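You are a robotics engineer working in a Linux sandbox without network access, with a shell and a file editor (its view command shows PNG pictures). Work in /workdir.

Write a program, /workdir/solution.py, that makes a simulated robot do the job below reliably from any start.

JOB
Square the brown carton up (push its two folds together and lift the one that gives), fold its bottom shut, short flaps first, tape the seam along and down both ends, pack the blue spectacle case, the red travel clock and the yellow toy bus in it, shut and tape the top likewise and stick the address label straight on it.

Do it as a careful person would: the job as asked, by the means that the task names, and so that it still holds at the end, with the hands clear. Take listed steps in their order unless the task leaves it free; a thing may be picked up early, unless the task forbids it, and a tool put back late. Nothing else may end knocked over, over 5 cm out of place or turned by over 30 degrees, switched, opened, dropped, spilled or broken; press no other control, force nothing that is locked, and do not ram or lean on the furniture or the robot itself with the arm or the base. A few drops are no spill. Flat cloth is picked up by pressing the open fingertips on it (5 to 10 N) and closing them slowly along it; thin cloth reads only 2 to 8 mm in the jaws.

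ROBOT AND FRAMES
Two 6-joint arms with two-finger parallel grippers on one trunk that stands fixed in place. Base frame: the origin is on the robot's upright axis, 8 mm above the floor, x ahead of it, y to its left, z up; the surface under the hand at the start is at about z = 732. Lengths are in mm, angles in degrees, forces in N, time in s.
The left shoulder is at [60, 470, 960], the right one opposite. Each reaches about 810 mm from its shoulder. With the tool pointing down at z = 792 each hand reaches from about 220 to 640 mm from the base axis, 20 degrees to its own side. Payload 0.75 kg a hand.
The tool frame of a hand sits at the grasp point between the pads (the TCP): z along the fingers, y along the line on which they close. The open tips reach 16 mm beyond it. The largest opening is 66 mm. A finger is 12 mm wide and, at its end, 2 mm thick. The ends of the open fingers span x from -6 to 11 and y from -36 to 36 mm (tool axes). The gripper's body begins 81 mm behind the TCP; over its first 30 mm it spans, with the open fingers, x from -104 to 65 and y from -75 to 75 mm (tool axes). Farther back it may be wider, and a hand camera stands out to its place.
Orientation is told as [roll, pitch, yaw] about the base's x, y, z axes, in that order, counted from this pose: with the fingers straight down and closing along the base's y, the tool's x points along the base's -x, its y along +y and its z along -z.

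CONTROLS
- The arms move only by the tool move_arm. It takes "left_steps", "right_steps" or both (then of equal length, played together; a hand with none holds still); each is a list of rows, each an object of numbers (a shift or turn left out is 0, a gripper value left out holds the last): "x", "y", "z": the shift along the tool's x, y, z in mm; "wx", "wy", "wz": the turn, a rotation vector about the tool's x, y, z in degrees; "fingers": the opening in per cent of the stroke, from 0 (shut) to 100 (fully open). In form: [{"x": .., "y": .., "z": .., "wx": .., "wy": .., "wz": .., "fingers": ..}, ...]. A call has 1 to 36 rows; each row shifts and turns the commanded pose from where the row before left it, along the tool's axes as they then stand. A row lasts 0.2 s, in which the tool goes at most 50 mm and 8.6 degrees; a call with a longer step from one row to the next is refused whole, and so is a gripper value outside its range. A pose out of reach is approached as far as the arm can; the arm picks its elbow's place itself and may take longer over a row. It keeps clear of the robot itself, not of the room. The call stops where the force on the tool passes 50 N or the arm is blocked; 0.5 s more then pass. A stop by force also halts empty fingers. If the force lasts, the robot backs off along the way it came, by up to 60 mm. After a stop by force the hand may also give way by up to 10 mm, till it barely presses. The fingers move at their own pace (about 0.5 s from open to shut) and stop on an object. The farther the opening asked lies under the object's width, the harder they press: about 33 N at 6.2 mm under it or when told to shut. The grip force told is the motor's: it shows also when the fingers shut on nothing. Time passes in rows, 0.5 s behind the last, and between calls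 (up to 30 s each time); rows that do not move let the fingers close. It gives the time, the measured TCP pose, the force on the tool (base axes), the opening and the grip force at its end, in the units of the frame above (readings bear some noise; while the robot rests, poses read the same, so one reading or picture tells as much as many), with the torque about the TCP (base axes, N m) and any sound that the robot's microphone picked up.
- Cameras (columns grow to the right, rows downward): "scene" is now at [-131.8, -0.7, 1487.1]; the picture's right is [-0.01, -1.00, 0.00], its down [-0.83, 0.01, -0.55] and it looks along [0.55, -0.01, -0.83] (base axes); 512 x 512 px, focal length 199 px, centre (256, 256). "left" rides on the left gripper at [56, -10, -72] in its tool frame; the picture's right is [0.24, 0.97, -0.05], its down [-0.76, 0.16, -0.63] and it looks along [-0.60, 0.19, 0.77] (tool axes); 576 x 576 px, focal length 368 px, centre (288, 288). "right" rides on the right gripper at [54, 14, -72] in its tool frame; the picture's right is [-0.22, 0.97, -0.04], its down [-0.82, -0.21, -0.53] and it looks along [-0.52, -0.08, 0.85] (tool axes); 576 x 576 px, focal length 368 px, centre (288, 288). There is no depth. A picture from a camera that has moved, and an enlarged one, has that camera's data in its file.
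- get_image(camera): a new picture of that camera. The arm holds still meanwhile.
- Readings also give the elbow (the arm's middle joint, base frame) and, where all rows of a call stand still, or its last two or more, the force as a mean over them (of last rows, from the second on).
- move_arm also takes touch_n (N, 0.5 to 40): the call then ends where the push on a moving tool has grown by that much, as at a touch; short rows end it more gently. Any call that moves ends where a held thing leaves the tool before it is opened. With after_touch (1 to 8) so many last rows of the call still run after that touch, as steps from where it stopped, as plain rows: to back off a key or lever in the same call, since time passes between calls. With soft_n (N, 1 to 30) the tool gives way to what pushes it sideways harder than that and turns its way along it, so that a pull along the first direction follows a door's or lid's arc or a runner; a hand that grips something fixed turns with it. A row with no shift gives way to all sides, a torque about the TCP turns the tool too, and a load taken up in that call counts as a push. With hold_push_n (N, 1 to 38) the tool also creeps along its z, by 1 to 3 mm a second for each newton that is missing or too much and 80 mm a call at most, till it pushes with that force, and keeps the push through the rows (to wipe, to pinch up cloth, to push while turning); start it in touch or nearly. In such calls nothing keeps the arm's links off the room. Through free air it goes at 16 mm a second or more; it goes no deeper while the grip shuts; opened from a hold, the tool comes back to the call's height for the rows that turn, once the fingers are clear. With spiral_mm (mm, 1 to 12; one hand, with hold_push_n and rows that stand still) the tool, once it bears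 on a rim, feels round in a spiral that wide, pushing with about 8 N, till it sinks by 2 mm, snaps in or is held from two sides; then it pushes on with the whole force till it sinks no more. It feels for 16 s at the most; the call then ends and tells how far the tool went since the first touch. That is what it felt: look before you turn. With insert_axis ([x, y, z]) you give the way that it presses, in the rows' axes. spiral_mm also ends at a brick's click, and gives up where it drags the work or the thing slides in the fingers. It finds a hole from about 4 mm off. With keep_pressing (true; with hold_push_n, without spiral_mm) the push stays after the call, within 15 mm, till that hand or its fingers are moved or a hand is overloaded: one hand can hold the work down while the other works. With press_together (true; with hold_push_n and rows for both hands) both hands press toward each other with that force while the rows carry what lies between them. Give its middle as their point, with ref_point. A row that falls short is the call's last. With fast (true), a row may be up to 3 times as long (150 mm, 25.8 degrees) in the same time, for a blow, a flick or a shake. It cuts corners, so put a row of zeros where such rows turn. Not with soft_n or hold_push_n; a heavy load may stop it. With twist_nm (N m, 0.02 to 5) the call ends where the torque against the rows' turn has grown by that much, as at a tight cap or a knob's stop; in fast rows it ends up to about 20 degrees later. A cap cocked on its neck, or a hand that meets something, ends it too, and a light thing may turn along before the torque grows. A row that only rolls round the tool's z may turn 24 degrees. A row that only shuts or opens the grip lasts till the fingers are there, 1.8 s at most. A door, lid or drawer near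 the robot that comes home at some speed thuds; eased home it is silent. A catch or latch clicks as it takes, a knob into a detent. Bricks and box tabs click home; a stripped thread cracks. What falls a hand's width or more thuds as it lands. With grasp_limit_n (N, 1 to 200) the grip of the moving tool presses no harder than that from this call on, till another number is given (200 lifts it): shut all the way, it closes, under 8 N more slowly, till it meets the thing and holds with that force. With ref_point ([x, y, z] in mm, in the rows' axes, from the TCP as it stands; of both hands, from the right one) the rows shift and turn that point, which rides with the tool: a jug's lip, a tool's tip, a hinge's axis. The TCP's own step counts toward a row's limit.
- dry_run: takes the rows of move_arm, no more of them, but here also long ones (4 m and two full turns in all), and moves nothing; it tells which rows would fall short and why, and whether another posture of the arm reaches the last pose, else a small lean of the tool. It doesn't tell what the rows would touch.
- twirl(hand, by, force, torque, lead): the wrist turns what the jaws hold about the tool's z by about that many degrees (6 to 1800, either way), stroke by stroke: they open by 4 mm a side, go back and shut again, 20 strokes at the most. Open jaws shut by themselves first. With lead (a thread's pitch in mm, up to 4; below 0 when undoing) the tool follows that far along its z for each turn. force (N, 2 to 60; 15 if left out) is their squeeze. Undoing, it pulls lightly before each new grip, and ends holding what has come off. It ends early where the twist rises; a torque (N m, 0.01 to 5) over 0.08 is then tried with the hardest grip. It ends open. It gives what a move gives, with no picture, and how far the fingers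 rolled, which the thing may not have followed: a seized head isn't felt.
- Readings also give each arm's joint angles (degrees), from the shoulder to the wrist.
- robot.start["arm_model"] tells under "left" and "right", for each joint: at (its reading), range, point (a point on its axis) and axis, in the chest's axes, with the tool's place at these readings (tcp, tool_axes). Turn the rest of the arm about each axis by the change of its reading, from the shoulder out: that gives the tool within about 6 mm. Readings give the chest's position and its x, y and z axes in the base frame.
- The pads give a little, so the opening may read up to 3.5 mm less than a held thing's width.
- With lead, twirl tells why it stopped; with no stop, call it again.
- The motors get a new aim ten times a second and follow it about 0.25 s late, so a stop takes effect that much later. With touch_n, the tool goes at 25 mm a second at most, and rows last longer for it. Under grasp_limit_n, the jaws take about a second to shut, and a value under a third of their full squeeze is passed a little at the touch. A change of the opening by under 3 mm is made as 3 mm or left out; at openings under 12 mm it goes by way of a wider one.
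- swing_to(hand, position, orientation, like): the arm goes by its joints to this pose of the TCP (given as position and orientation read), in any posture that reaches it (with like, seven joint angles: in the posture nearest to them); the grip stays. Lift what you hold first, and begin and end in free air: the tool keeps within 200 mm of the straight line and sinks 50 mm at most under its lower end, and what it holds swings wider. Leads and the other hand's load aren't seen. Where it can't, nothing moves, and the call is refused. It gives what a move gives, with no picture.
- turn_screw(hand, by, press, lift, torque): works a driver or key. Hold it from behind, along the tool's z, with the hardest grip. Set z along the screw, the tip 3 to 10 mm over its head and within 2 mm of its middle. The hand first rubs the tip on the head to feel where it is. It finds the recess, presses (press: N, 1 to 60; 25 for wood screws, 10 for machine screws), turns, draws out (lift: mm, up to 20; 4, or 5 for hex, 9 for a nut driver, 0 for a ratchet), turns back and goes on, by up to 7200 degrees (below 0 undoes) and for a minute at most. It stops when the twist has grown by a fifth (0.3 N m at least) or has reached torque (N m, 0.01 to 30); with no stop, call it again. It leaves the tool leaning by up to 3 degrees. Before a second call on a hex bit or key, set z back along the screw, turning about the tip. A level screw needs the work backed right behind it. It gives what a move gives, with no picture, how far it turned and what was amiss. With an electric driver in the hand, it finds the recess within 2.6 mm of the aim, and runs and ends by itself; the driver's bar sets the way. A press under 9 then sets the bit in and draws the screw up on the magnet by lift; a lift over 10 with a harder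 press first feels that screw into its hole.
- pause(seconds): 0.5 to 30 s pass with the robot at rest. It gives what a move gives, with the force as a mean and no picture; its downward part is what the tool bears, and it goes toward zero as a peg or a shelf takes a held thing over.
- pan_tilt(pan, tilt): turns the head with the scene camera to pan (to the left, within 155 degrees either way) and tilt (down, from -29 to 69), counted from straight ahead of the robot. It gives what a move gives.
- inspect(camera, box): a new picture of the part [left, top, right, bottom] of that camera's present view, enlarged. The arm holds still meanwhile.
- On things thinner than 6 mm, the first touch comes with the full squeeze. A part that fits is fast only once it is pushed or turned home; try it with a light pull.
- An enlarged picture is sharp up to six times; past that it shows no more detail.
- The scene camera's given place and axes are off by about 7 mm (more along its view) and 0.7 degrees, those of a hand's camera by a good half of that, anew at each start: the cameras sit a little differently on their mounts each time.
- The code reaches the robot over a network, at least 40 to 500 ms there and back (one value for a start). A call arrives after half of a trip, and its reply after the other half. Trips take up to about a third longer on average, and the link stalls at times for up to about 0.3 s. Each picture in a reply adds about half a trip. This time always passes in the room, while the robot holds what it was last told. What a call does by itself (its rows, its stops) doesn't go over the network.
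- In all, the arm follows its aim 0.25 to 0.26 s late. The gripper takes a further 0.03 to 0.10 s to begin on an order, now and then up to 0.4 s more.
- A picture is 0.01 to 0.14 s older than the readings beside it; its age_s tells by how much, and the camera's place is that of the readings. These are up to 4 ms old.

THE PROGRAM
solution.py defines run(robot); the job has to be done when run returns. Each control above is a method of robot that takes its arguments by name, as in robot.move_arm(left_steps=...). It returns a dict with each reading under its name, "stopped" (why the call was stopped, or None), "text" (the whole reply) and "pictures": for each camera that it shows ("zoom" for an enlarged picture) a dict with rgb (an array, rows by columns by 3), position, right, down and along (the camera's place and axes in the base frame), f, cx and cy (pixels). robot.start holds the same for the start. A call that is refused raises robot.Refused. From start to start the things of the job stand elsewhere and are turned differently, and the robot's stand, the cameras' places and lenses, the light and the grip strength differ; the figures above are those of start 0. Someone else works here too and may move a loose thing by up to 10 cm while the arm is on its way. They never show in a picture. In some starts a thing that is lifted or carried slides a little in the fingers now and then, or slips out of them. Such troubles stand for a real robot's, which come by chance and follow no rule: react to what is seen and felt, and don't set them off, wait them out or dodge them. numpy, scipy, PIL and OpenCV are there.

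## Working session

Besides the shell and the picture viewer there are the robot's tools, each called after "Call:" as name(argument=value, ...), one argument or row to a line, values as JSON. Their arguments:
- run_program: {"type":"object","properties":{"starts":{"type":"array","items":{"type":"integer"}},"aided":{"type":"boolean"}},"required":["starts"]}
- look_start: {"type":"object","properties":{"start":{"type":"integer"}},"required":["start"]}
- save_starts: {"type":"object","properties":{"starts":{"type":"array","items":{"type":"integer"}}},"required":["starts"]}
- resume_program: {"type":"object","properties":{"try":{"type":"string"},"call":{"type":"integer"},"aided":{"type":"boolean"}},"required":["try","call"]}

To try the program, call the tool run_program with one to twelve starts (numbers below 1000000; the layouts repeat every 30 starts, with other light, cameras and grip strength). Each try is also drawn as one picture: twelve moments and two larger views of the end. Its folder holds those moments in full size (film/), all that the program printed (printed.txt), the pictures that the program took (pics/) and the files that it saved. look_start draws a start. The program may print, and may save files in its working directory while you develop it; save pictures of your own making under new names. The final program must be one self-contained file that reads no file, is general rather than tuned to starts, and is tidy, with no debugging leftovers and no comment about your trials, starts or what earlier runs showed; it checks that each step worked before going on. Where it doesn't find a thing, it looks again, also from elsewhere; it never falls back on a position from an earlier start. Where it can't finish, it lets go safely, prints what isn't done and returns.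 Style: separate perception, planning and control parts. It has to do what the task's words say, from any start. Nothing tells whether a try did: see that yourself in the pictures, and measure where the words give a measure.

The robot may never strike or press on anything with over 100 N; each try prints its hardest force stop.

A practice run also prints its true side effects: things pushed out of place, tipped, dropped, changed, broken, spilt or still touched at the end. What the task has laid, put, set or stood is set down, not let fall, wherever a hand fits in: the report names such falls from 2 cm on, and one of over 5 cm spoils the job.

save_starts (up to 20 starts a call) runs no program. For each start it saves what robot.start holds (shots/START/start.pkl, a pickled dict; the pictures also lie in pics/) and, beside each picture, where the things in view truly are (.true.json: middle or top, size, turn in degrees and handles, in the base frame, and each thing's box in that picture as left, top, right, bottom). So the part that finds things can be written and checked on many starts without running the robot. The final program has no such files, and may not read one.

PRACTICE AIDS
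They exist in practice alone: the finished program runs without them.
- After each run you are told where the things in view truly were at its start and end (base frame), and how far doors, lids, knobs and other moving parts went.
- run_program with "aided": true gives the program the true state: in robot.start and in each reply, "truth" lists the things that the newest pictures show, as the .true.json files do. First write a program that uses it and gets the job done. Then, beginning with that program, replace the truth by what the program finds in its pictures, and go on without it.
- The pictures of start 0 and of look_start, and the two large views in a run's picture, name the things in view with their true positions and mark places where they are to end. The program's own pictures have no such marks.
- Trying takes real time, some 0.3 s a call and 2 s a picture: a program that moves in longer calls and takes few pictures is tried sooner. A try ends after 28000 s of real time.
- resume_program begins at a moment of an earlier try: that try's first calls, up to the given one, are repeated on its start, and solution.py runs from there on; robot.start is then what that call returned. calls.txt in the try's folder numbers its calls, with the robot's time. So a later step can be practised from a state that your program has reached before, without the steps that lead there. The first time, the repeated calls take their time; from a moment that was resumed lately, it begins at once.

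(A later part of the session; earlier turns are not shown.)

```bash
cd /workdir && grep -a "gun" runs/084_start9/log.txt | head -12 | cut -c1-150; python3 dev/mont.py 3 500 runs/084_start9/p237_*.png runs/084_start9/p253_*.png runs/084_start9/p255_*.png; sed -n 1,181p src/e_things.py
```

```text
found tape gun ([305, -642, 775], -60, np.float64(0.99))
found tape gun ([310, -649, 775], -60, np.float64(1.0))
found tape gun ([305, -666, 775], -36, np.float64(1.0))
found tape gun ([305, -666, 775], -36, np.float64(1.0))
found tape gun ([305, -666, 775], -36, np.float64(1.0))
found tape gun ([305, -666, 775], -36, np.float64(1.0))
found tape gun ([312, -655, 775], -60, np.float64(1.0))
found tape gun ([323, -715, 775], 48, np.float64(0.94))
found tape gun ([307, -672, 775], -36, np.float64(1.01))
found tape gun ([308, -672, 775], -36, np.float64(0.98))
found tape gun ([316, -661, 775], -60, np.float64(1.0))
found tape gun ([316, -661, 775], -60, np.float64(1.0))
# ======================================================================================
# Perception: the rigid things on the table
# ======================================================================================

def rounded_block(low, high, radius):
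    octant = np.array([unit(v) for v in itertools.product((0, 1), repeat=3) if any(v)])
    signs = box_corners((-1, -1, -1), (1, 1, 1))
    inner = box_corners(np.add(low, radius), np.subtract(high, radius))
    return (inner[:, None] + radius * signs[:, None] * octant).reshape(-1, 3)


def drum(x, y, radius, *heights):
    turn = np.arange(0, 360, 15)
    return np.vstack([np.column_stack([x + radius * cos(turn), y + radius * sin(turn), 0 * turn + z]) for z in heights])


class Kind:
    """What a thing looks like: convex solids in its own frame (origin on the table), and coloured spots."""

    def __init__(self, name, solids, spots, yaws, least, varies=False):
        self.name, self.solids, self.yaws, self.least, self.varies = name, solids, yaws, least, varies
        self.spots = {colour: np.array(points, float) for colour, points in spots.items()}
        self.low, self.high = np.vstack(solids).min(0) * (1, 1, 0), np.vstack(solids).max(0)
        self.spacing = float(np.clip(norm(self.high - self.low) / 22, 5, 30))
        self.parts = [np.vstack(solids)]

    def seen_from(self, eye):
        """What it looks like from a point in its own frame."""
        return self


CASE = Kind('spectacle case', [rounded_block((-76, -27.4, 0), (76, 27.4, 36), 14)],
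            {'glossy_blue': grid((-55, -20, 20, 55), (-14, 14), (34,))}, np.arange(-90, 90, 10), 0.75, varies=True)
CLOCK = Kind('travel clock', [drum(0, 0, 23.5, 26), rounded_block((-27.3, -27.3, 0), (27.3, 27.3, 26), 5)],
             {'pale': drum(0, 0, 14, 26)[::4], 'red': grid((-23, 23), (-23, 23), (24,))},
             np.arange(-45, 45, 15), 0.7, varies=True)
BUS = Kind('toy bus', [drum(x, 9, 9, 17, 21) @ rot_x(90).T for x in (-30, 30)]
           + [rounded_block((-50, -18.5, 6), (50, 18.5, 40), 4)],
           {'dark': grid((-33, -27, 27, 33), (-20,), (9,)), 'warm': grid((-35, 0, 35), (-9, 9), (40,))},
           np.arange(-180, 180, 10), 0.8, varies=True)
LABEL_LENGTH, LABEL_WIDTH, FEEDER_HEIGHT = 114.0, 76.0, 75.0
LABEL = Kind('address label', [grid((-57, 57), (-38, 38), (FEEDER_HEIGHT,))],
             {'pale': grid((-50, -10, 15, 50), (-32, 32), (FEEDER_HEIGHT,)),
              'dark': grid((0, 40, 66), (-47, 47), (FEEDER_HEIGHT,))}, np.arange(-80, 81, 8), 0.9)
LEAFLET = Kind('leaflet', [np.array([(x, y, z) for x, z in ((0, 3), (150, 264)) for y in (-210, 210)], float)],
               {'pale': [(150 * t, y, 264 * t) for t in (0.1, 0.35, 0.6) for y in (-190, 0, 190)]},
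               np.arange(-40, 41, 4), 0.7)
TABLE = Kind('table', [grid((-350, 350), (-636, 636), (0,))], {}, np.arange(-24, 25, 1), 0.04)
ROLLER, ROLLER_RADIUS = vec(292, -27, 31), 13.0
HUB, GUN_GRIP = vec(184, 29, 55), vec(105, 0, 29)


class Gun(Kind):
    """The tape gun as it rests on one of its sides. In its own frame x runs from the handle to the roller."""

    PLATE = np.array([(111, 40, 0), (113, -15, 0), (291, -33, 0), (297, -24, 0), (216, 43, 0)], float)
    BODY = [drum(*HUB[:2], 53.2, 6, 55), np.array([(231, 55, 8), (231, 55, 55), (281, -33, 8), (281, -33, 55)], float),
            drum(*ROLLER[:2], 12.2, 8, 55), rounded_block((0, -13, 11), (127, 13, 47), 6)]

    def __init__(self, slope, roll):
        def faces(z):
            return [drum(*HUB[:2], 37.5, z), drum(*HUB[:2], 53.5, z), drum(*ROLLER[:2], 12.5, z)]

        def look(nearest, **spots):
            return ('tape gun', [self.rest.at(solid) for solid in nearest + self.BODY],
                    {colour: self.rest.at(points) for colour, points in spots.items()}, np.arange(-180, 180, 6), 0.85)

        axes, handle = rot_y(-slope) @ rot_x(roll), grid((15, 40, 65), (0,), (29,))
        self.rest = Pose(-(np.vstack([self.PLATE, *self.BODY]) @ axes[2]).min() * UP, axes)
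        super().__init__(*look([], red=handle, amber=drum(*HUB[:2], 45, 30)[::3]))
        self.face = Kind(*look(faces(55), red=np.vstack([handle, drum(*HUB[:2], 25, 55)[::5]])))
        self.back = Kind(*look([self.PLATE, *faces(6)], red=handle))
        crossed = [np.clip(self.BODY[0], HUB - reach, HUB + reach) for reach in ((54, 36, 55), (36, 54, 55))]
        self.parts = list(map(self.rest.at, [*crossed, *self.BODY[2:], box_corners((120, -20, 0), (280, 10, 58))]))
        self.handle_width = np.abs(axes[1]) @ (0, 26, 36)

    def seen_from(self, eye):
        facing = unit(self.rest.local(eye) - GUN_GRIP)[2]
        return self.face if facing > 0.2 else self.back if facing < -0.2 else self


GUNS = GUN, GUN_ON_FACE, GUN_ON_ROLL, GUN_ON_ROLLER = Gun(0, 0), Gun(3, 177), Gun(22, -90), Gun(5, 90)
GUN_TIPPED = Gun(8, -102)       # from its face so far that it comes to rest on its roll


class Thing(namedtuple('Thing', 'kind pose stretch score')):
    """A thing as found: where it lies, and how much longer, wider and higher it is than its kind."""

    @property
    def key(self):
        """Its kind, whichever side it rests on."""
        return GUN if isinstance(self.kind, Gun) else self.kind

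    def solids(self):
        return [self.pose.at(solid * self.stretch) for solid in self.kind.solids]

    def seen_in(self, picture):
        return self._replace(kind=self.kind.seen_from(self.pose.local(picture.camera.p)))

    def lines(self, picture):
        return silhouettes(picture, self.seen_in(picture).solids(), self.kind.spacing)

    @property
    def size(self):
        return (self.kind.high - self.kind.low) * self.stretch

    @property
    def box(self):
        return Box(self.pose, self.kind.low * self.stretch, self.kind.high * self.stretch)

    def boxes(self):
        """Blocks that stand on the table and hold its parts."""
        parts = [part * self.stretch for part in self.kind.parts]
        return [Box(self.pose, part.min(0) * (1, 1, 0), part.max(0)) for part in parts]

    def outline(self):
        return np.vstack([edge_points(box.corners()) for box in self.boxes()])

    @property
    def middle(self):
        return self.box.corners().mean(0)

    def turns(self):
        """An item in each of the frames in which it has the same shape."""
        return [self._replace(pose=self.pose @ upright(0, 0, 0, turn))
                for turn in range(0, 360, 90 if self.kind is CLOCK else 180)]


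class Finder:
    """Looks for things in one picture."""

    def __init__(self, picture, near):
        self.picture, self.near = picture, near
        self.edges, self.colours = Edges(picture, near), Colours(picture, near)

    def ignore(self, solids):
        self.edges.ignore(self.picture.cover(solids, 2))

    def tint(self, thing, shifts=np.zeros((1, 3))):
        shares = []
        for colour, spots in thing.seen_in(self.picture).kind.spots.items():
            pixels = self.picture.project(thing.pose.at(spots * thing.stretch) + shifts[:, None])
            seen = sample(self.edges.unseen, pixels) < 0.5
            values = sample(getattr(self.colours, colour), pixels) * seen
            shares.append(values.sum(-1) / np.maximum(seen.sum(-1), 0.6 * len(spots)))
        return np.prod(shares, 0) ** (1 / len(shares)) if shares else np.zeros(len(shifts))

    def score(self, thing, level):
        return float(self.edges.mean(thing.lines(self.picture), level) + 0.7 * self.tint(thing)[0])

    def candidates(self, kind, places, count):
        """The likeliest (x, y, yaw) for a thing whose middle lies at one of some places."""
        found = []
        for yaw in kind.yaws:
            origin = places.mean(0) - rot_z(yaw) @ ((kind.low + kind.high) / 2 * (1, 1, 0))
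            thing, shifts = Thing(kind, upright(*origin, yaw), np.ones(3), 0), places - places.mean(0)
            tint = self.tint(thing, shifts)
            shifts, tint = shifts[tint >= 0.6 * tint.max()], tint[tint >= 0.6 * tint.max()]
            scores = self.edges.mean(thing.lines(self.picture), 0, shifts) + 0.7 * tint
            found += [(scores[k], *(origin + shifts[k])[:2], yaw) for k in np.argsort(-scores)[:6]]
        return distinct(found, 15, count)

    def find(self, kind, places, count=3):
        """The best match for a kind of thing about some places on a level, or None."""
        def build(v, score=0.0):
            return Thing(kind, upright(v[0], v[1], places[0, 2], v[2]), vec(v[3], v[3], v[4]), score)

        def judge(v, level):
            return self.score(build(v), level) - 3 * ((v[3] - 1) ** 2 + (v[4] - 1) ** 2)

        turn = 0.5 * (kind.yaws[1] - kind.yaws[0])
        strides = (4, 4, turn, 0.05 * kind.varies, 0.08 * kind.varies)
        fits = [climb(judge, (*start, 1, 1), strides) for start in self.candidates(kind, places, count)]
        values, score = max(fits, key=lambda fit: fit[1])
        return build(values, score) if score >= kind.least else None


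def area(middle, reach_x, reach_y, step):
    return grid(steps(reach_x, step), steps(reach_y, step), (0,)) + middle
```

View /workdir/tmp/m.png

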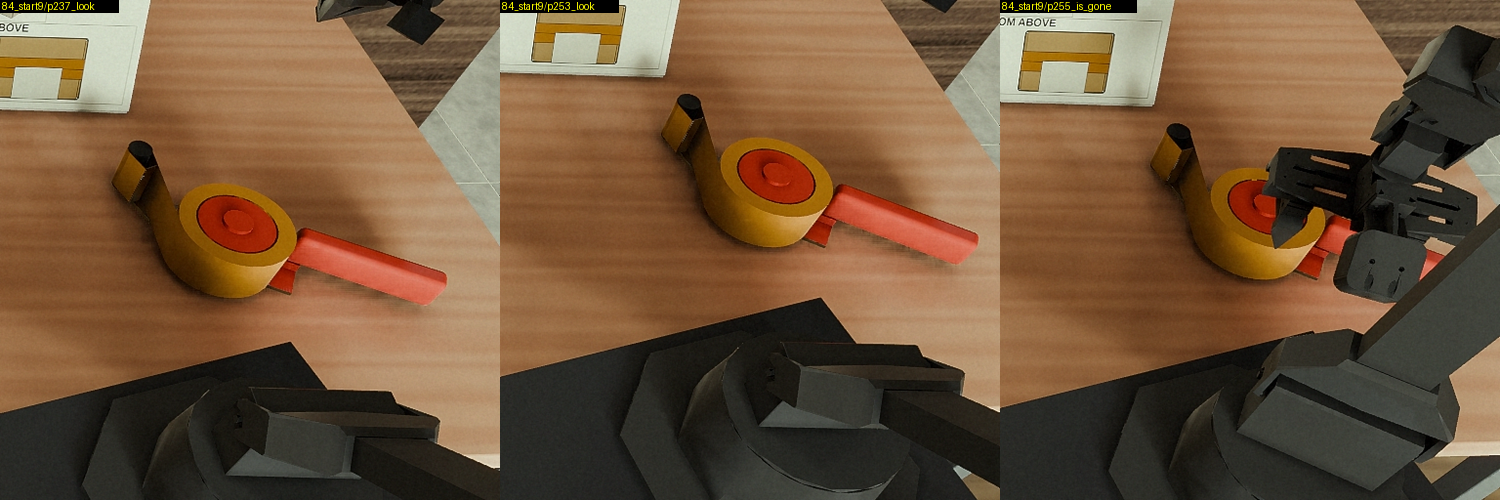

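```bash
cd /workdir && sed -n 1,176p src/d_match.py; ls runs/*/p*_look.png | wc -l; sed -n 20,40p dev/lib.py; ls dev
```

```text
# ======================================================================================
# Perception: matching drawn edges to a picture
# ======================================================================================

class Lines(namedtuple('Lines', 'points along')):
    """Short pieces of edges in space: their middles, and their directions times their lengths."""

    @classmethod
    def between(cls, starts, ends, spacing):
        starts, spans = np.asarray(starts, float), np.asarray(ends, float) - starts
        counts = np.maximum(np.round(np.linalg.norm(spans, axis=1) / spacing), 1).astype(int)
        edge = np.repeat(np.arange(len(counts)), counts)
        index = np.arange(len(edge)) - np.repeat(np.cumsum(counts) - counts, counts)
        along = spans[edge] / counts[edge, None]
        return cls(starts[edge] + (index[:, None] + 0.5) * along, along)

    @classmethod
    def joined(cls, parts):
        return cls(*map(np.vstack, zip(*parts)))

    def where(self, keep):
        return Lines(self.points[keep], self.along[keep])

    def counted_once(self, picture, blur=3.0):
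        """The pieces shortened where several of them fall on the same place of a picture."""
        scale = picture.scale(self.points.mean(0))
        middle, end = (picture.project(points) @ (1, 1j) / scale for points in (self.points, self.points + self.along))
        length = np.abs(end - middle) + 1e-6
        way = (end - middle + 1e-9) / length
        offset = (middle - middle[:, None]) * way.conj()[:, None]
        shared = np.clip((length + length[:, None]) / 2 - np.abs(offset.real), 0, np.minimum(length, length[:, None]))
        apart = (offset.imag / blur) ** 2 + ((way * way.conj()[:, None]).imag / 0.25) ** 2
        count = (shared * np.exp(-np.minimum(apart / 2, 20))).sum(1) / length
        return Lines(self.points, self.along / np.maximum(count, 1)[:, None])


def silhouettes(picture, solids, spacing):
    """The outlines of convex solids, of which each hides those after it."""
    parts, nearer = [], []
    for corners in solids:
        pixels = picture.project(corners)
        order = cv2.convexHull(pixels.astype(np.float32), returnPoints=False).ravel()
        lines = Lines.between(corners[order], corners[np.roll(order, -1)], spacing)
        for ring in nearer:
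            side, offset = np.roll(ring, -1, 0) - ring, picture.project(lines.points)[:, None] - ring
            cross = side[:, 0] * offset[..., 1] - side[:, 1] * offset[..., 0]
            lines = lines.where((cross > 0).any(1) & (cross < 0).any(1))
        parts.append(lines)
        nearer.append(pixels[order])
    return Lines.joined(parts)


class Edges:
    """How well a picture shows an edge, for each pixel and each of eight directions, at three blurs."""

    BLURS = (5.0, 2.2, 0.8)     # mm
    CHANCE = 0.2                # what plain surfaces score

    def __init__(self, picture, near):
        self.picture, self.scale = picture, picture.scale(near)
        level = np.log(cv2.GaussianBlur(picture.rgb.astype(np.float32), (0, 0), 0.9) + 30)
        grey = level.mean(2, keepdims=True)
        level = grey + 1.6 * (level - grey)
        gx, gy = (cv2.Scharr(level, -1, *order) / 32 for order in ((1, 0), (0, 1)))
        xx, xy, yy = (gx * gx).mean(2), (gx * gy).mean(2), (gy * gy).mean(2)
        change = [np.sqrt(np.maximum(cos(a) ** 2 * xx + sin(2 * a) * xy + sin(a) ** 2 * yy, 0))
                  for a in np.arange(8) * 22.5]
        across = [np.maximum(change[(k + 4) % 8] - change[k], 0).astype(np.float32) for k in range(8)]
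        self.strength = [value / (value + 0.03) for value in across]
        self.unseen = np.zeros(grey.shape[:2], bool)
        self.unseen[[0, -1]] = self.unseen[:, [0, -1]] = True
        self._maps, self._grainy = {}, False
        self.ignore(picture.hidden)

    def ignore(self, mask):
        self.unseen |= mask
        self._maps.clear()

    def ignore_grain(self):
        """Count edges only as far as they stand out from those around them that run the same way."""
        self._grainy = True
        self._maps.clear()

    def _chance(self, value):
        if not self._grainy:
            return self.CHANCE
        total, seen = (cv2.GaussianBlur(np.float32(each * ~self.unseen), (0, 0), 25 * self.scale) for each in (value, 1))
        return np.maximum(total / np.maximum(seen, 0.05), self.CHANCE)

    def _map(self, level):
        if level not in self._maps:
            blur = max(self.BLURS[level] * self.scale, 0.5)
            disc = cv2.getStructuringElement(cv2.MORPH_ELLIPSE, (2 * int(0.8 * blur) + 1,) * 2)
            maps = []
            for value in self.strength:
                value = cv2.GaussianBlur(np.where(self.unseen, np.float32(0), value), (0, 0), min(blur, 1.0))
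                value = cv2.GaussianBlur(cv2.dilate(value, disc), (0, 0), 0.7 * blur) if level < 2 else value
                maps.append(np.where(self.unseen, np.float32(0), value - self._chance(value)))
            self._maps[level] = np.vstack(maps)
        return self._maps[level]

    def read(self, lines, level, shifts=None):
        """Each piece's score (for each shift in space, if any are given) and its length as seen, in mm."""
        pixels = self.picture.project(lines.points)
        along = self.picture.project(lines.points + lines.along) - pixels
        direction = np.round(np.arctan2(along[:, 1], along[:, 0]) * 8 / np.pi) % 8
        if shifts is not None:
            pixels = self.picture.project(lines.points + shifts[:, None])
        rows, columns = self.unseen.shape
        pixels = np.clip(pixels, 0, (columns - 1, rows - 1))
        pixels[..., 1] += rows * direction
        return sample(self._map(level), pixels), np.linalg.norm(along, axis=1) / self.scale

    def total(self, lines, level, shifts=None):
        values, lengths = self.read(lines, level, shifts)
        return values @ lengths

    def mean(self, lines, level, shifts=None):
        values, lengths = self.read(lines, level, shifts)
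        return values @ lengths / max(lengths.sum(), 1.0)

    def quality(self, lines):
        """The mean score of the pieces that are in view, and their length."""
        pixels = self.picture.project(lines.points)
        values, lengths = self.read(lines.where(sample(self.unseen, pixels) < 0.5), 1)
        return float(values @ lengths / max(lengths.sum(), 1.0)), float(lengths.sum())


def climb(score, start, strides, levels=(0, 1, 2)):
    """Raise score(values, level) by ever shorter strides, on ever sharper edges."""
    values = np.array(start, float)
    for level in levels:
        best = score(values, level)
        for share in ((1.0, 0.5), (0.5, 0.25), (0.25, 0.1))[level]:
            for _ in range(8):
                before = best
                for move in np.diag(share * np.asarray(strides, float))[np.nonzero(strides)]:
                    for trial in (values + move, values - move):
                        value = score(trial, level)
                        if value > best:
                            best, values = value, trial
                            break
                if best == before:
                    break
    return values, best


def distinct(found, apart, count):
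    """The best few of some (score, *values) that differ from each other."""
    chosen = []
    for _, *values in sorted(found, reverse=True):
        if len(chosen) < count and all(np.abs(np.subtract(values, other)).max() > apart for other in chosen):
            chosen.append(values)
    return chosen


class Colours:
    """Soft masks of some colours, judged against the surroundings of a point."""

    def __init__(self, picture, near):
        level = np.log(cv2.GaussianBlur(picture.rgb.astype(np.float32), (0, 0), 1.0) + 12)
        red, warm = level[..., 0] - level[..., 1], level[..., 0] - level[..., 2]
        bright = level.max(2)
        nearby = np.ones((int(44 * picture.scale(near)) | 1,) * 2, np.uint8)
        brightest = cv2.dilate(bright, nearby)
        table = picture.cover([area(near + (50, 0, 0), 150, 150, 150)]) & ~picture.hidden
        self.red = np.clip((red - np.median(red[table]) - 0.15) / 0.35, 0, 1)
        self.yellowness = level[..., 1] - level[..., 2]
        self.blue = np.clip((-warm - 0.05) / 0.3, 0, 1)
        self.glossy_blue = cv2.dilate(self.blue, nearby) * np.clip((np.median(warm[table]) - warm) / 0.25, 0, 1)
        self.dark = np.clip((brightest - bright - 0.2) / 0.4, 0, 1)
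        self.warm = np.clip(warm / 0.2, 0, 1) * (1 - self.dark)
        self.pale = np.clip(2 - 2.5 * np.abs(warm) / max(np.median(warm[table]), 0.5), 0, 1) * (1 - self.dark)
        self.amber = np.clip((self.yellowness - np.median(self.yellowness[table])) / 0.3, 0, 1)


225
    if errors is not None: p=p.corrected(errors)
    p.hidden=np.zeros(p.rgb.shape[:2],bool) if d['hidden'] is None else np.unpackbits(d['hidden']).reshape(p.rgb.shape[:2])>0; p.d=d
    return p
def f0(v): return np.round(np.asarray(v, float)).astype(int).tolist()
def crop(p,c,half,n=400,im=None):
    u=p.project(c); h=half*p.scale(vec(*c)); M=np.array([[n/2/h,0,n/2-u[0]*n/2/h],[0,n/2/h,n/2-u[1]*n/2/h]]); return cv2.warpAffine(p.rgb if im is None else im,M,(n,n),flags=cv2.INTER_CUBIC)
def layout(s):
    from maps import tr
    T=tr(s%30)
    for f in glob.glob(f'/workdir/runs/047_start{s%30}/p00[6-9]*.pkl'): T.update(pickle.load(open(f,'rb'))['truth'])
    return T
def errors47(s): return np.array(eval([l for l in open(f'/workdir/runs/047_start{s}/log.txt') if l.startswith('[')][-1]))
def draw(im,p,lines,col=(0,255,0),k=1):
    for a,b in zip(p.project(lines.points-lines.along*.3),p.project(lines.points+lines.along*.3)): cv2.line(im,tuple(np.round(((a+.5)*k-.5)*8).astype(int)),tuple(np.round(((b+.5)*k-.5)*8).astype(int)),col,1,cv2.LINE_AA,3)
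base.py
calfit.py
calfit2.py
caltest.py
carttest.py
cp.py
db.pkl
design.py
e1.py
e10.py
e11.py
e12.py
e13.py
e14.py
e15.py
e16.py
e17.py
e18.py
e19.py
e2.py
e20.py
e21.py
e22.py
e23.py
e24.py
e3.py
e30.py
e31.py
e4.py
e5.py
e6.py
e7.py
e8.py
e9.py
fake.py
fing.py
fitshow.py
flaptest.py
gunfind.py
gunfit.py
gunmodel.py
ident.py
ident2.py
ident3.py
ident4.py
inside.py
kin0.py
l.sh
layouts.py
lib.py
lib0.py
m1.py
m2.py
maps.py
mkdb.py
mont.py
plot.py
s.sh
sim.py
stubs.py
sub.py
surv.py
t.py
t1.py
t11.py
t2.py
t21.py
t3.py
t_survey.py
top.py
upd.py
w.sh
w11.py
wall.py
why.py
wr.py
x1.py
x2.py
x3.py
x4.py
x5.py
x6.py
x_long.py
xlib.py
```

```bash
cd /workdir/dev && cat gunfind.py | head -30; python3 - <<'EOF'
import pickle
d=pickle.load(open('/workdir/runs/084_start9/p237_look.pkl','rb')); print(d['truth'].get('red tape gun'))
EOF
```

```text
from cp import *
import time,re
lib.log=lambda *a:OUT.append(a[1:])
def one(a):
    global OUT; OUT=[]
    run,n=a; j=load_job(run,n-1); f=glob.glob(f'/workdir/runs/{run}/p{n:03d}_*.png')[0]; p=load_pic(f)
    old=j.scene.things[GUN]; reach=130 if p.scale(old.middle)>0.8 else 320
    t=time.time(); r=j.scene.find_in(p,GUN,old.middle,reach); t=time.time()-t
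    im=p.rgb.copy(); im[p.hidden]=im[p.hidden]*0.6+(0,0,60)
    if r: draw(im,p,r.lines(p))
    T=p.d['truth'].get('red tape gun'); e=''
    if T and r: g=r.pose@r.kind.rest; e=f"err {f0(g.at((59,0,29))-T['handles'][0])} {f0(g.at((153,20,29))-T['centre'])} tilt {T['tilt']}"
    return f'{run} {n} r{reach} {OUT[-2][0]} {t:.1f}s {e}',im
import multiprocessing as mp
A=[]
for g in sys.argv[1:]:
    if ':' in g: A.append((g.split(':')[0],int(g.split(':')[1]))); continue
    for d in sorted(glob.glob(f'/workdir/runs/{g}')):
        A+=[(os.path.basename(d),int(n)) for n in re.findall(r'#(\d+) t=\d+ view look_for.*\n(?:fits.*\n)?found tape gun',open(d+'/log.txt').read())]
ims=[]
for o,im in mp.Pool(2).imap(one,A): print(o); ims.append(im)
montage(ims[-3:],3)
{'name': 'red tape gun', 'centre': [309.0, -702.0, 777.0], 'size': [307.0, 125.0, 58.0], 'yaw': 48.0, 'tilt': 0, 'foot_top_z': [748.0, 806.0], 'handles': [[259.0, -783.0, 777.0]]}
```

```bash
cd /workdir/dev && cat > t.py <<'EOF'
from lib import *
seen=set(); R=[]
for f in sorted(glob.glob('/workdir/runs/0[4-9]*/p*.pkl')):
    if not any(k in f for k in ('look.','look_for','genexpr')): continue
    d=pickle.load(open(f,'rb')); T=d['truth'].get('red tape gun')
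    if not T or T['tilt']>3 or d['hidden'] is None: continue
    key=(f.split('/')[3].split('start')[1],*np.round(np.array(T['centre'][:2])/40),round(T['yaw']/15))
    if key in seen: continue
    p=load_pic(f); g=upright(*(vec(*T['handles'][0])-rot_z(T['yaw'])@(59,0,29)),T['yaw'])
    px=p.project(g.at([(0,0,0),(300,0,0)]))
    if px.min()<0 or px.max()>p.rgb.shape[0]: continue
    seen.add(key)
    near=g.at((150,20,0)); level=np.log(cv2.GaussianBlur(p.rgb.astype(np.float32),(0,0),1.0)+12); table=p.cover([area(near+(50,0,0),150,150,150)])&~p.hidden
    red=level[...,0]-level[...,1]; rosy=red-(level[...,1]-level[...,2])
    o=[]
    for m in (red,rosy):
        m=m-np.median(m[table])
        o+=[np.median(sample(m,p.project(g.at(grid((15,40,65),(0,),(29,)))))),np.median(sample(m,p.project(g.at(drum(*HUB[:2],25,55)[::5])))),np.percentile(m[table],75)]
    R.append((key[0],*o,f))
print(len(R))
A=np.array([r[1:-1] for r in R]); print(np.percentile(A,(0,5,25,50,100),axis=0))
for r in sorted(R,key=lambda r:min(r[1:3]))[:8]: print(r[0],np.round(r[1:-1],2))
pickle.dump([r[-1] for r in R],open('gunpics.pkl','wb'))
EOF
OMP_NUM_THREADS=1 python3 t.py
```

```text
23
[[-0.24  0.7   0.05 -0.17 -0.58  0.01]
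 [-0.14  0.89  0.05 -0.1  -0.21  0.01]
 [ 0.73  0.93  0.1   0.13  0.15  0.02]
 [ 0.92  1.15  0.17  0.46  0.66  0.04]
 [ 1.34  1.65  0.3   2.14  2.47  0.4 ]]
21 [-0.24  1.15  0.17 -0.03  0.69  0.01]
21 [-0.17  1.19  0.05 -0.04  0.66  0.01]
9 [0.2  0.9  0.05 0.46 0.13 0.06]
23 [0.51 1.17 0.11 0.54 1.24 0.05]
24 [ 0.92  0.7   0.13  0.14 -0.58  0.01]
26 [ 0.71  0.9   0.07 -0.17 -0.23  0.02]
3 [0.72 0.9  0.17 0.28 0.23 0.02]
18 [0.75 0.94 0.05 0.22 0.22 0.02]
```

```bash
cd /workdir/dev && cat > t2.py <<'EOF'
from lib import *
F=pickle.load(open('gunpics.pkl','rb')); ims=[]
for f in F:
    p=load_pic(f); T=p.d['truth']['red tape gun']; im=crop(p,T['centre'],190,200); cv2.putText(im,f.split('/')[3],(2,12),0,0.4,(255,255,0)); ims.append(im)
montage(ims,8)
EOF
OMP_NUM_THREADS=1 python3 t2.py
```

```text
(no output)
```

View /workdir/tmp/m.png

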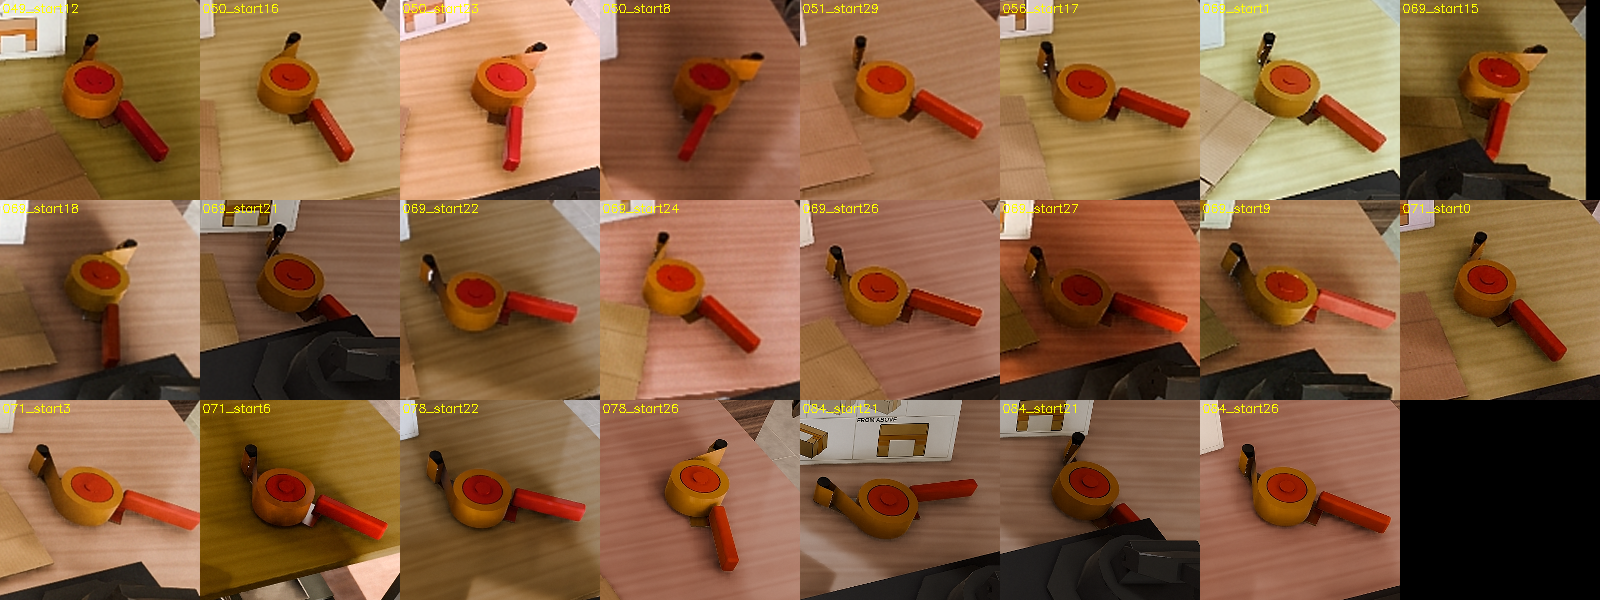

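```bash
cd /workdir && python3 - <<'EOF'
import sys; sys.path.insert(0,'/workdir/dev')
from sub import *
sub('d_', "        self.yellowness = level[..., 1] - level[..., 2]\n", '''        self.yellowness = level[..., 1] - level[..., 2]
        rosy = red - self.yellowness
        pink = np.clip((rosy - np.median(rosy[table]) - 0.12) / 0.2, 0, 1) * np.clip((red - 0.2) / 0.2, 0, 1)
        self.glossy_red = np.maximum(self.red, pink)
''')
sub('e_', "super().__init__(*look([], red=handle, amber=", "super().__init__(*look([], glossy_red=handle, amber=")
sub('e_', "look(faces(55), red=np.vstack([handle, drum(*HUB[:2], 25, 55)[::5]])))", "look(faces(55), glossy_red=np.vstack([handle, drum(*HUB[:2], 25, 55)[::3]])))")
sub('e_', "*faces(6)], red=handle))", "*faces(6)], glossy_red=handle))")
EOF
cd dev && cat > guntest.py <<'EOF'
from lib import *
import multiprocessing as mp
F=pickle.load(open('gunpics.pkl','rb'))+sorted(glob.glob('/workdir/runs/084_start9/p2[3-9]*_look.pkl'))[:3]+sys.argv[1:]
def one(f):
    p=load_pic(f); T=p.d['truth']['red tape gun']; near=vec(*T['centre'][:2],p.d['table'])+(20,-30,0); fi=Finder(p,near)
    R=[fi.find(k,area(near,130,130,5)) for k in GUNS]; r=max(filter(None,R),key=lambda t:t.score,default=None)
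    return f"{f[14:-4]} {[t and round(float(t.score),2) for t in R]} {r and f0((r.pose@r.kind.rest).at((59,0,29))-T['handles'][0])} {T['tilt']}".replace('None','-')
for o in mp.Pool(2).imap(one,F): print(o)
EOF
OMP_NUM_THREADS=1 python3 guntest.py $(ls /workdir/runs/083_start0/p*_look.pkl | head -2)
```

```text
049_start12/p006_genexpr [1.22, 0.98, 0.91, 0.92] [2, -11, -3] 0
050_start16/p006_genexpr [1.26, 0.95, -, 0.88] [8, -1, 2] 0
050_start23/p006_genexpr [1.18, 0.88, 0.86, -] [4, -18, -6] 0
050_start8/p006_genexpr [1.17, 0.88, 0.86, 0.91] [0, -6, 5] 0
051_start29/p006_genexpr [1.22, 0.95, 0.87, 0.9] [22, -12, -10] 0
056_start17/p006_genexpr [1.22, 0.95, 0.93, 0.89] [20, -16, -11] 0
069_start1/p006_genexpr [1.25, 0.97, 0.89, 0.9] [6, -9, 0] 0
069_start15/p006_genexpr [1.09, -, 0.9, -] [24, -10, -9] 0
069_start18/p006_genexpr [1.16, 0.91, -, -] [14, -9, -6] 0
069_start21/p006_genexpr [1.15, -, 0.9, 0.85] [20, -27, -10] 0
069_start22/p006_genexpr [1.2, 0.94, 0.93, 0.88] [-2, 20, -1] 0
069_start24/p006_genexpr [1.22, 0.94, -, 0.88] [22, 16, -6] 0
069_start26/p006_genexpr [1.22, 0.93, 0.93, 0.88] [2, 15, 7] 0
069_start27/p006_genexpr [1.13, 0.88, 0.9, 0.86] [-2, 11, 1] 0
069_start9/p006_genexpr [1.16, 0.89, 0.86, 0.87] [14, -11, -10] 0
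071_start0/p008_genexpr [1.22, 0.89, -, 0.85] [-1, 8, 6] 0
071_start3/p008_genexpr [1.18, 0.86, -, -] [0, -10, 1] 0
071_start6/p168_look_for [1.1, -, -, -] [-3, 2, -2] 0
078_start22/p220_look [1.13, -, 0.87, -] [0, 7, 1] 0
078_start26/p080_look [1.16, -, -, -] [-5, -2, 2] 0
084_start21/p187_look [1.08, -, -, -] [-2, 5, -1] 0
084_start21/p236_look [1.09, -, 0.91, -] [-2, 6, -1] 0
084_start26/p212_look [1.15, -, -, -] [-3, -1, 1] 0
084_start9/p237_look [1.05, -, -, -] [6, 3, -1] 0
084_start9/p245_look [1.12, -, -, -] [3, 8, -1] 0
084_start9/p253_look [1.14, -, -, -] [4, 6, -1] 0
083_start0/p153_look [-, 1.05, -, -] [0, 5, 0] 175
083_start0/p154_look [-, 1.11, -, -] [-1, 4, 0] 174
```

```bash
cd /workdir && bash dev/s.sh 084_start22 spread_flaps | grep -av "^fits\|^there" | cut -c1-120 | awk '/ drag /{n++; if(n%4!=1) next} {print}' | head -40; echo ...; bash dev/s.sh 084_start22 spread_flaps | tail -42 | grep -av "^fits\|^there"| cut -c1-130; sed -n 1,45p src/k_plan_pack.py
```

```text
## 084_start22
== spread_flaps done #246 t=656
#247 t=656 view is_packed<pack_item [450,-51,792] -48 90
packed [0,0,0]
#248 t=656 view look<look_for [450,-51,792] -48 90
found spectacle case ([200,353,758],-90,np.float64(0.83))
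#249 t=656 view look<look_for [450,-51,792] -48 90
found spectacle case ([200,353,758],-90,np.float64(0.84))
#250 t=656 view look<look_for [450,-51,792] -48 90
found travel clock ([293,363,753],-8,np.float64(1.07))
#252 t=666 view is_gone<straddle [450,-51,792] -48 90
#253 straddle L [294,361,749] sf[-1,2,-3] F[0,0,1] w66
#254 grasp L [294,361,749] sf[-1,2,-3] F[1,0,3] w56
#255 pick_up L [292,361,798] sf[1,2,-2] F[1,0,-3] w56
#257 set_down L [354,323,756] sf[1,2,-1] F[-1,1,0] w56
#258 set_down L [354,323,752] sf[1,2,-2] F[1,0,0] w56
#259 set_down L [355,323,749] sf[0,2,-4] F[-2,2,7] w56
#260 release L [355,323,749] sf[0,2,-4] F[-1,1,8] w56
#261 release L [355,323,747] sf[0,2,-2] F[0,1,0] w66
#262 withdraw L [357,323,807] sf[-2,2,-1] F[1,0,-2] w66
#264 t=685 view look<look_for [450,-51,792] -48 90
found travel clock ([355,325,753],-7,np.float64(1.13))
PRINT Once more,since the spectacle case had to be pulled nearer.
#265 t=685 view look<look_for [450,-51,792] -48 90
found spectacle case ([200,353,758],-90,np.float64(0.84))
#267 drag L [201,352,779] sf[0,1,-3] F[2,-1,0] w0
#271 drag L [198,352,775] sf[9,-5,1] F[-1,1,1] w0
#275 drag L [232,327,777] sf[1,-1,-1] F[-1,1,0] w0
#279 drag L [257,305,777] sf[0,0,-1] F[0,0,0] w0
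#283 drag L [277,288,776] sf[0,1,0] F[-1,1,0] w0
PRINT Once more,since the spectacle case had to be pulled nearer.
#287 t=711 view look<look_for [450,-51,792] -48 90
found spectacle case ([201,353,758],-90,np.float64(0.83))
#288 t=711 view look<look_for [450,-51,792] -48 90
found spectacle case None
#289 t=711 view look<look_for [450,-51,792] -48 90
found spectacle case ([201,353,758],-90,np.float64(0.83))
#292 drag L [201,352,779] sf[0,1,-3] F[0,-1,1] w0
#296 drag L [218,347,778] sf[-1,1,-3] F[-1,0,0] w0
#300 drag L [249,336,777] sf[0,0,-2] F[-2,1,0] w0
...
#413 grasp L [404,395,755] sf[1,-2,-4] F[0,-1,3] w55
#414 pick_up L [406,396,804] sf[-1,-3,-3] F[0,-1,-2] w55
#415 travel L [419,-104,957] sf[7,4,-2] F[-2,5,-1] w55
#416 t=882 view [450,-51,792] -48 90
  carton q=0.24 len=3070 [344,-148,794] yaw -47.8 corner 92 [-36,1,-38,0]
#417 pack_item L [420,-103,791] sf[5,2,-1] F[0,-1,1] w55
#418 set_down L [421,-103,777] sf[4,2,-1] F[0,0,0] w55
#419 set_down L [421,-102,773] sf[4,2,-2] F[0,-1,0] w54
#420 set_down L [422,-103,771] sf[4,2,-5] F[-2,5,6] w54
#421 release L [422,-104,771] sf[3,3,-5] F[-4,5,3] w54
#422 release L [422,-104,770] sf[3,3,-4] F[-1,-2,3] w64
#423 pack_item L [424,-101,951] sf[1,0,4] F[2,-4,-1] w64
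#425 t=903 view [240,492,1052] 0 81
#426 t=903 view [239,493,1052] 0 81
  carton q=0.30 len=1423 NONE
#427 t=903 view [239,493,1052] 0 81
#428 t=903 view [239,493,1052] 0 81
  carton q=0.30 len=1423 NONE
#432 t=929 view [239,493,1052] 0 81
#433 t=929 view [239,493,1052] 0 81
  carton q=0.20 len=1906 [530,-65,794] yaw -81.8 corner 86.5 [-36,1,-38,0]
#440 t=946 view is_packed<pack_item [239,493,1052] 0 81
packed [0,0,25]
PRINT Once more,since the spectacle case is not in the carton.
#441 t=946 view is_packed<pack_item [239,493,1052] 0 81
packed [0,0,25]
site [395,-110,-44]
#444 t=986 view [324,517,844] -96 77
#445 t=986 view [324,517,844] -96 77
  carton q=0.43 len=959 NONE
#448 t=1001 view [324,517,844] -96 77
#449 t=1001 view [324,517,844] -96 77
  carton q=0.47 len=1392 NONE
#453 t=1008 view [324,517,844] -96 77
#454 t=1008 view [324,517,844] -96 77
  carton q=0.46 len=1383 NONE
#458 t=1016 view [324,517,844] -96 77
#459 t=1016 view [324,517,844] -96 77
  carton q=0.46 len=1470 NONE
<run_path>.Trouble: the carton is not to be seen in the shape that it should have

PRINT FAILED pack #462 Trouble('the carton is not to be seen in the shape that it should have')
# ======================================================================================
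# Planning: packing and labelling
# ======================================================================================

# Each item's place across the carton and over the table, and the cant that lets the hand past the walls.
# The case and the bus lie side by side, the clock on both of them.
PACKED = {CASE: (22, 9, 10), BUS: (-36, 12, -14), CLOCK: (-6, 46, 0)}
PACKING_LEANS = (20, 24, 28, 31)


def packed_pose(carton, thing, lean):
    """Where an item is set down: toward the right end, which leaves room for the leaning hand and for the left flap."""
    y, z, cant = PACKED[thing.kind]
    x = min(max(1.7 * lean - 31, 12), LENGTH / 2 - thing.size[0] / 2 - 9)
    return carton.base @ Pose(vec(x, y, z), rot_x(cant))


def packing_way(carton, thing, lean):
    """The left hand's poses from above the flaps down to an item's place."""
    tool = packed_pose(carton, thing, lean) @ item_grasp(thing, lean)
    return [raised('left', tool, 195), raised('left', tool, 120), tool.shifted(30 * UP), tool]


def packing_slack(carton, boxes, thing, lean):
    return Room('left', boxes).slack(packing_way(carton, thing, lean)[2:])


def plan_packing(scene, thing):
    """The item, turned as the left hand is to take it, and the hand's lean."""
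    room = room_for_item(scene, thing)

    def slacks(option):
        yield not is_under_label(scene, thing)
        yield room.slack(from_above(option[0].pose @ item_grasp(*option)), 6)
        yield packing_slack(scene.carton, scene.fixtures(), *option)

    return best_of(((alike, lean) for lean in PACKING_LEANS for alike in thing.turns()), least(slacks))


def hemmed_in(scene, site):
    """The items that can be moved now, but could not be picked up with the open carton at a site."""
    then = scene.imagined(site._replace(flaps=vec(SPREAD, 0, SPREAD, 0)))
    return [thing.kind for thing in scene.lying(ITEMS)
            if not plan_item_grasp(then, thing) and (plan_item_grasp(scene, thing) or plan_pull(scene, thing))]
```

```bash
cd /workdir && ls runs/084_start22/film; python3 dev/mont.py 3 520 runs/084_start22/p416_*.png runs/084_start22/p426_*.png runs/084_start22/film/10_*.png;  bash dev/s.sh 084_start22 spread_flaps | grep -a -B8 "^#413" | cut -c1-120
```

```text
00_0s.png
01_38s.png
02_78s.png
03_131s.png
04_203s.png
05_312s.png
06_439s.png
07_625s.png
08_819s.png
09_943s.png
10_1008s.png
11_1024s.png
#408 t=863 view is_packed<pack_item [450,-51,792] -48 90
packed [0,0,0]
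#409 t=863 view look<look_for [450,-51,792] -48 90
fits [np.float64(1.25)]
found spectacle case ([402,396,758],-40,np.float64(1.25))
#411 t=868 view is_gone<straddle [450,-51,792] -48 90
there 0.56 369
#412 straddle L [404,394,755] sf[1,-1,-4] F[0,0,0] w66
#413 grasp L [404,395,755] sf[1,-2,-4] F[0,-1,3] w55
```

View /workdir/tmp/m.png

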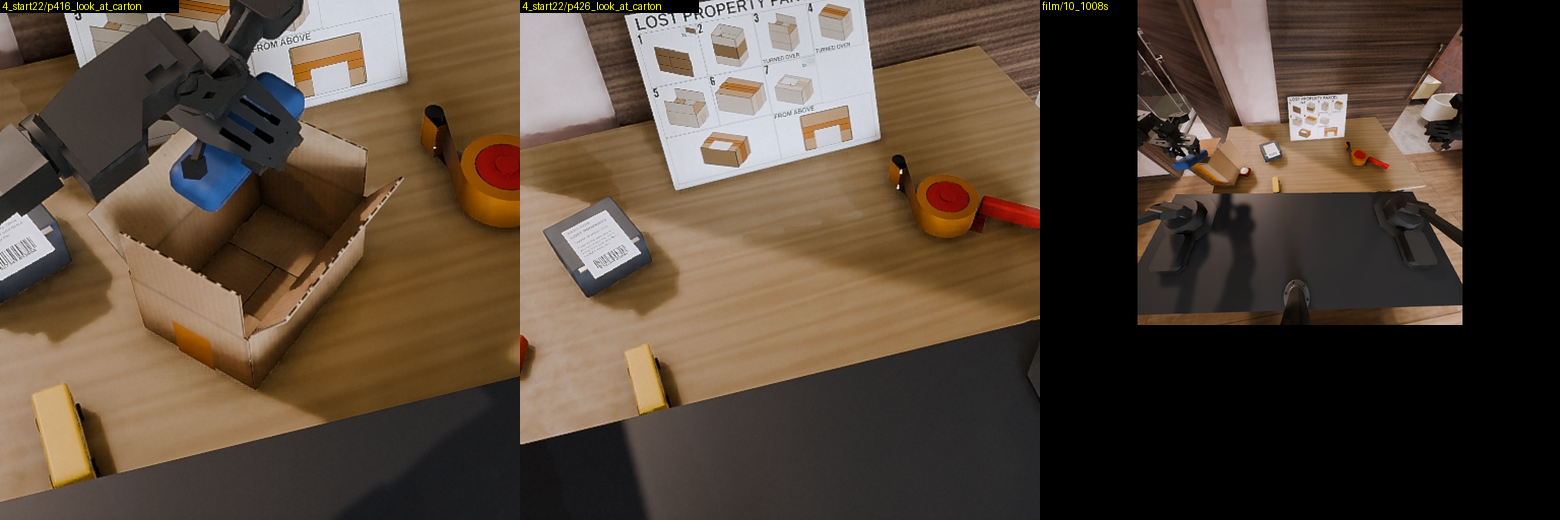

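```bash
cd /workdir && cat > dev/t.py <<'EOF'
from cp import *
import re
for d in sorted(glob.glob('/workdir/runs/0[78]*')):
    L=open(d+'/log.txt').read()
    if 'pack_item L' not in L: continue
    lines=L.split('\n')
    for i,l in enumerate(lines):
        if ' pack_item L' in l and 'set_down' in lines[i+1]:
            n=int(l.split()[0][1:]); k=i+1
            while 'set_down' in lines[k] or '!!' in lines[k]: k+=1
            try: j=load_job(os.path.basename(d),n-2)
            except Exception as e: continue
            a=j.arms['left']; c=j.scene.carton; P=pickle.load(open(glob.glob(d+f'/p{n-1:03d}_*.pkl')[0],'rb'))
            g=lambda s:[eval(x) for x in re.findall(r'\[[-\d,]+\]',s)]
            tip,sf,F=g(lines[k-1]); after=[x for x in lines[k:k+5] if 'pack_item L' in x]
            print(os.path.basename(d),j.held['left'][0].name.split()[1],'tip',f0(c.base.local(vec(*tip))),'sf',f0(c.base.R.T@sf),'F',f0(c.base.R.T@F),'lean',round(np.degrees(np.arcsin(-a.load.boxes[0].pose.R[2,0]*-1))),'corner',round(c.corner,1),f0(c.flaps),after and g(after[0])[2])
EOF
cd dev && OMP_NUM_THREADS=1 python3 t.py | sed 's/, /,/g'
```

```text
071_start12 case tip [24,20,33] sf [1,1,-7] F [-5,2,8] lean 31 corner 92.4 [-34,1,-36,2] [3,-5,1]
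071_start12 bus tip [12,-34,42] sf [1,3,-4] F [-1,0,3] lean 24 corner 92.6 [-34,1,-36,2] [2,-4,0]
071_start12 clock tip [11,-3,53] sf [0,-3,-4] F [-2,1,3] lean 28 corner 92.8 [-34,1,-36,2] [0,0,-1]
078_start22 case tip [14,18,30] sf [-1,2,-4] F [-2,-1,3] lean 24 corner 91.6 [-36,1,-34,1] [-2,4,-1]
078_start22 bus tip [7,-35,42] sf [-1,4,-4] F [-4,0,6] lean 20 corner 91.8 [-36,1,-34,1] [-1,0,-1]
078_start22 clock tip [8,-7,59] sf [-1,1,-6] F [-1,1,5] lean 20 corner 91.6 [-36,1,-34,1] [0,-1,0]
078_start3 case tip [27,21,35] sf [-1,-1,-4] F [-1,0,3] lean 31 corner 90.8 [-36,0,-36,0] [2,-6,0]
078_start3 bus tip [11,-34,35] sf [1,3,-3] F [-2,1,3] lean 24 corner 91.8 [-36,0,-36,0] [2,-6,1]
078_start3 clock tip [13,-6,52] sf [-2,-1,-5] F [-1,-1,4] lean 24 corner 91.2 [-36,0,-36,0] [0,1,-2]
084_start0 case tip [19,20,30] sf [-1,0,-4] F [0,0,1] lean 28 corner 92.2 [-34,1,-43,-1] [-1,2,-1]
084_start0 bus tip [21,-33,47] sf [-1,2,-4] F [0,0,2] lean 28 corner 93.0 [-34,1,-43,-1] [0,-1,0]
084_start0 clock tip [18,-9,56] sf [-2,3,-8] F [-1,0,4] lean 24 corner 92.8 [-34,1,-43,-1] [1,-2,-1]
084_start22 case tip [21,16,31] sf [1,4,-5] F [-5,2,6] lean 28 corner 92.0 [-36,1,-38,0] [2,-4,-1]
084_start3 case tip [27,20,34] sf [0,0,-3] F [-6,1,4] lean 31 corner 91.6 [-33,0,-37,0] [3,-5,1]
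084_start3 bus tip [21,-34,38] sf [1,4,-5] F [-1,0,3] lean 28 corner 91.8 [-33,0,-37,0] [1,-4,0]
084_start3 clock tip [23,-7,55] sf [-2,1,-7] F [-4,1,6] lean 28 corner 91.4 [-33,0,-37,0] [1,-1,0]
```

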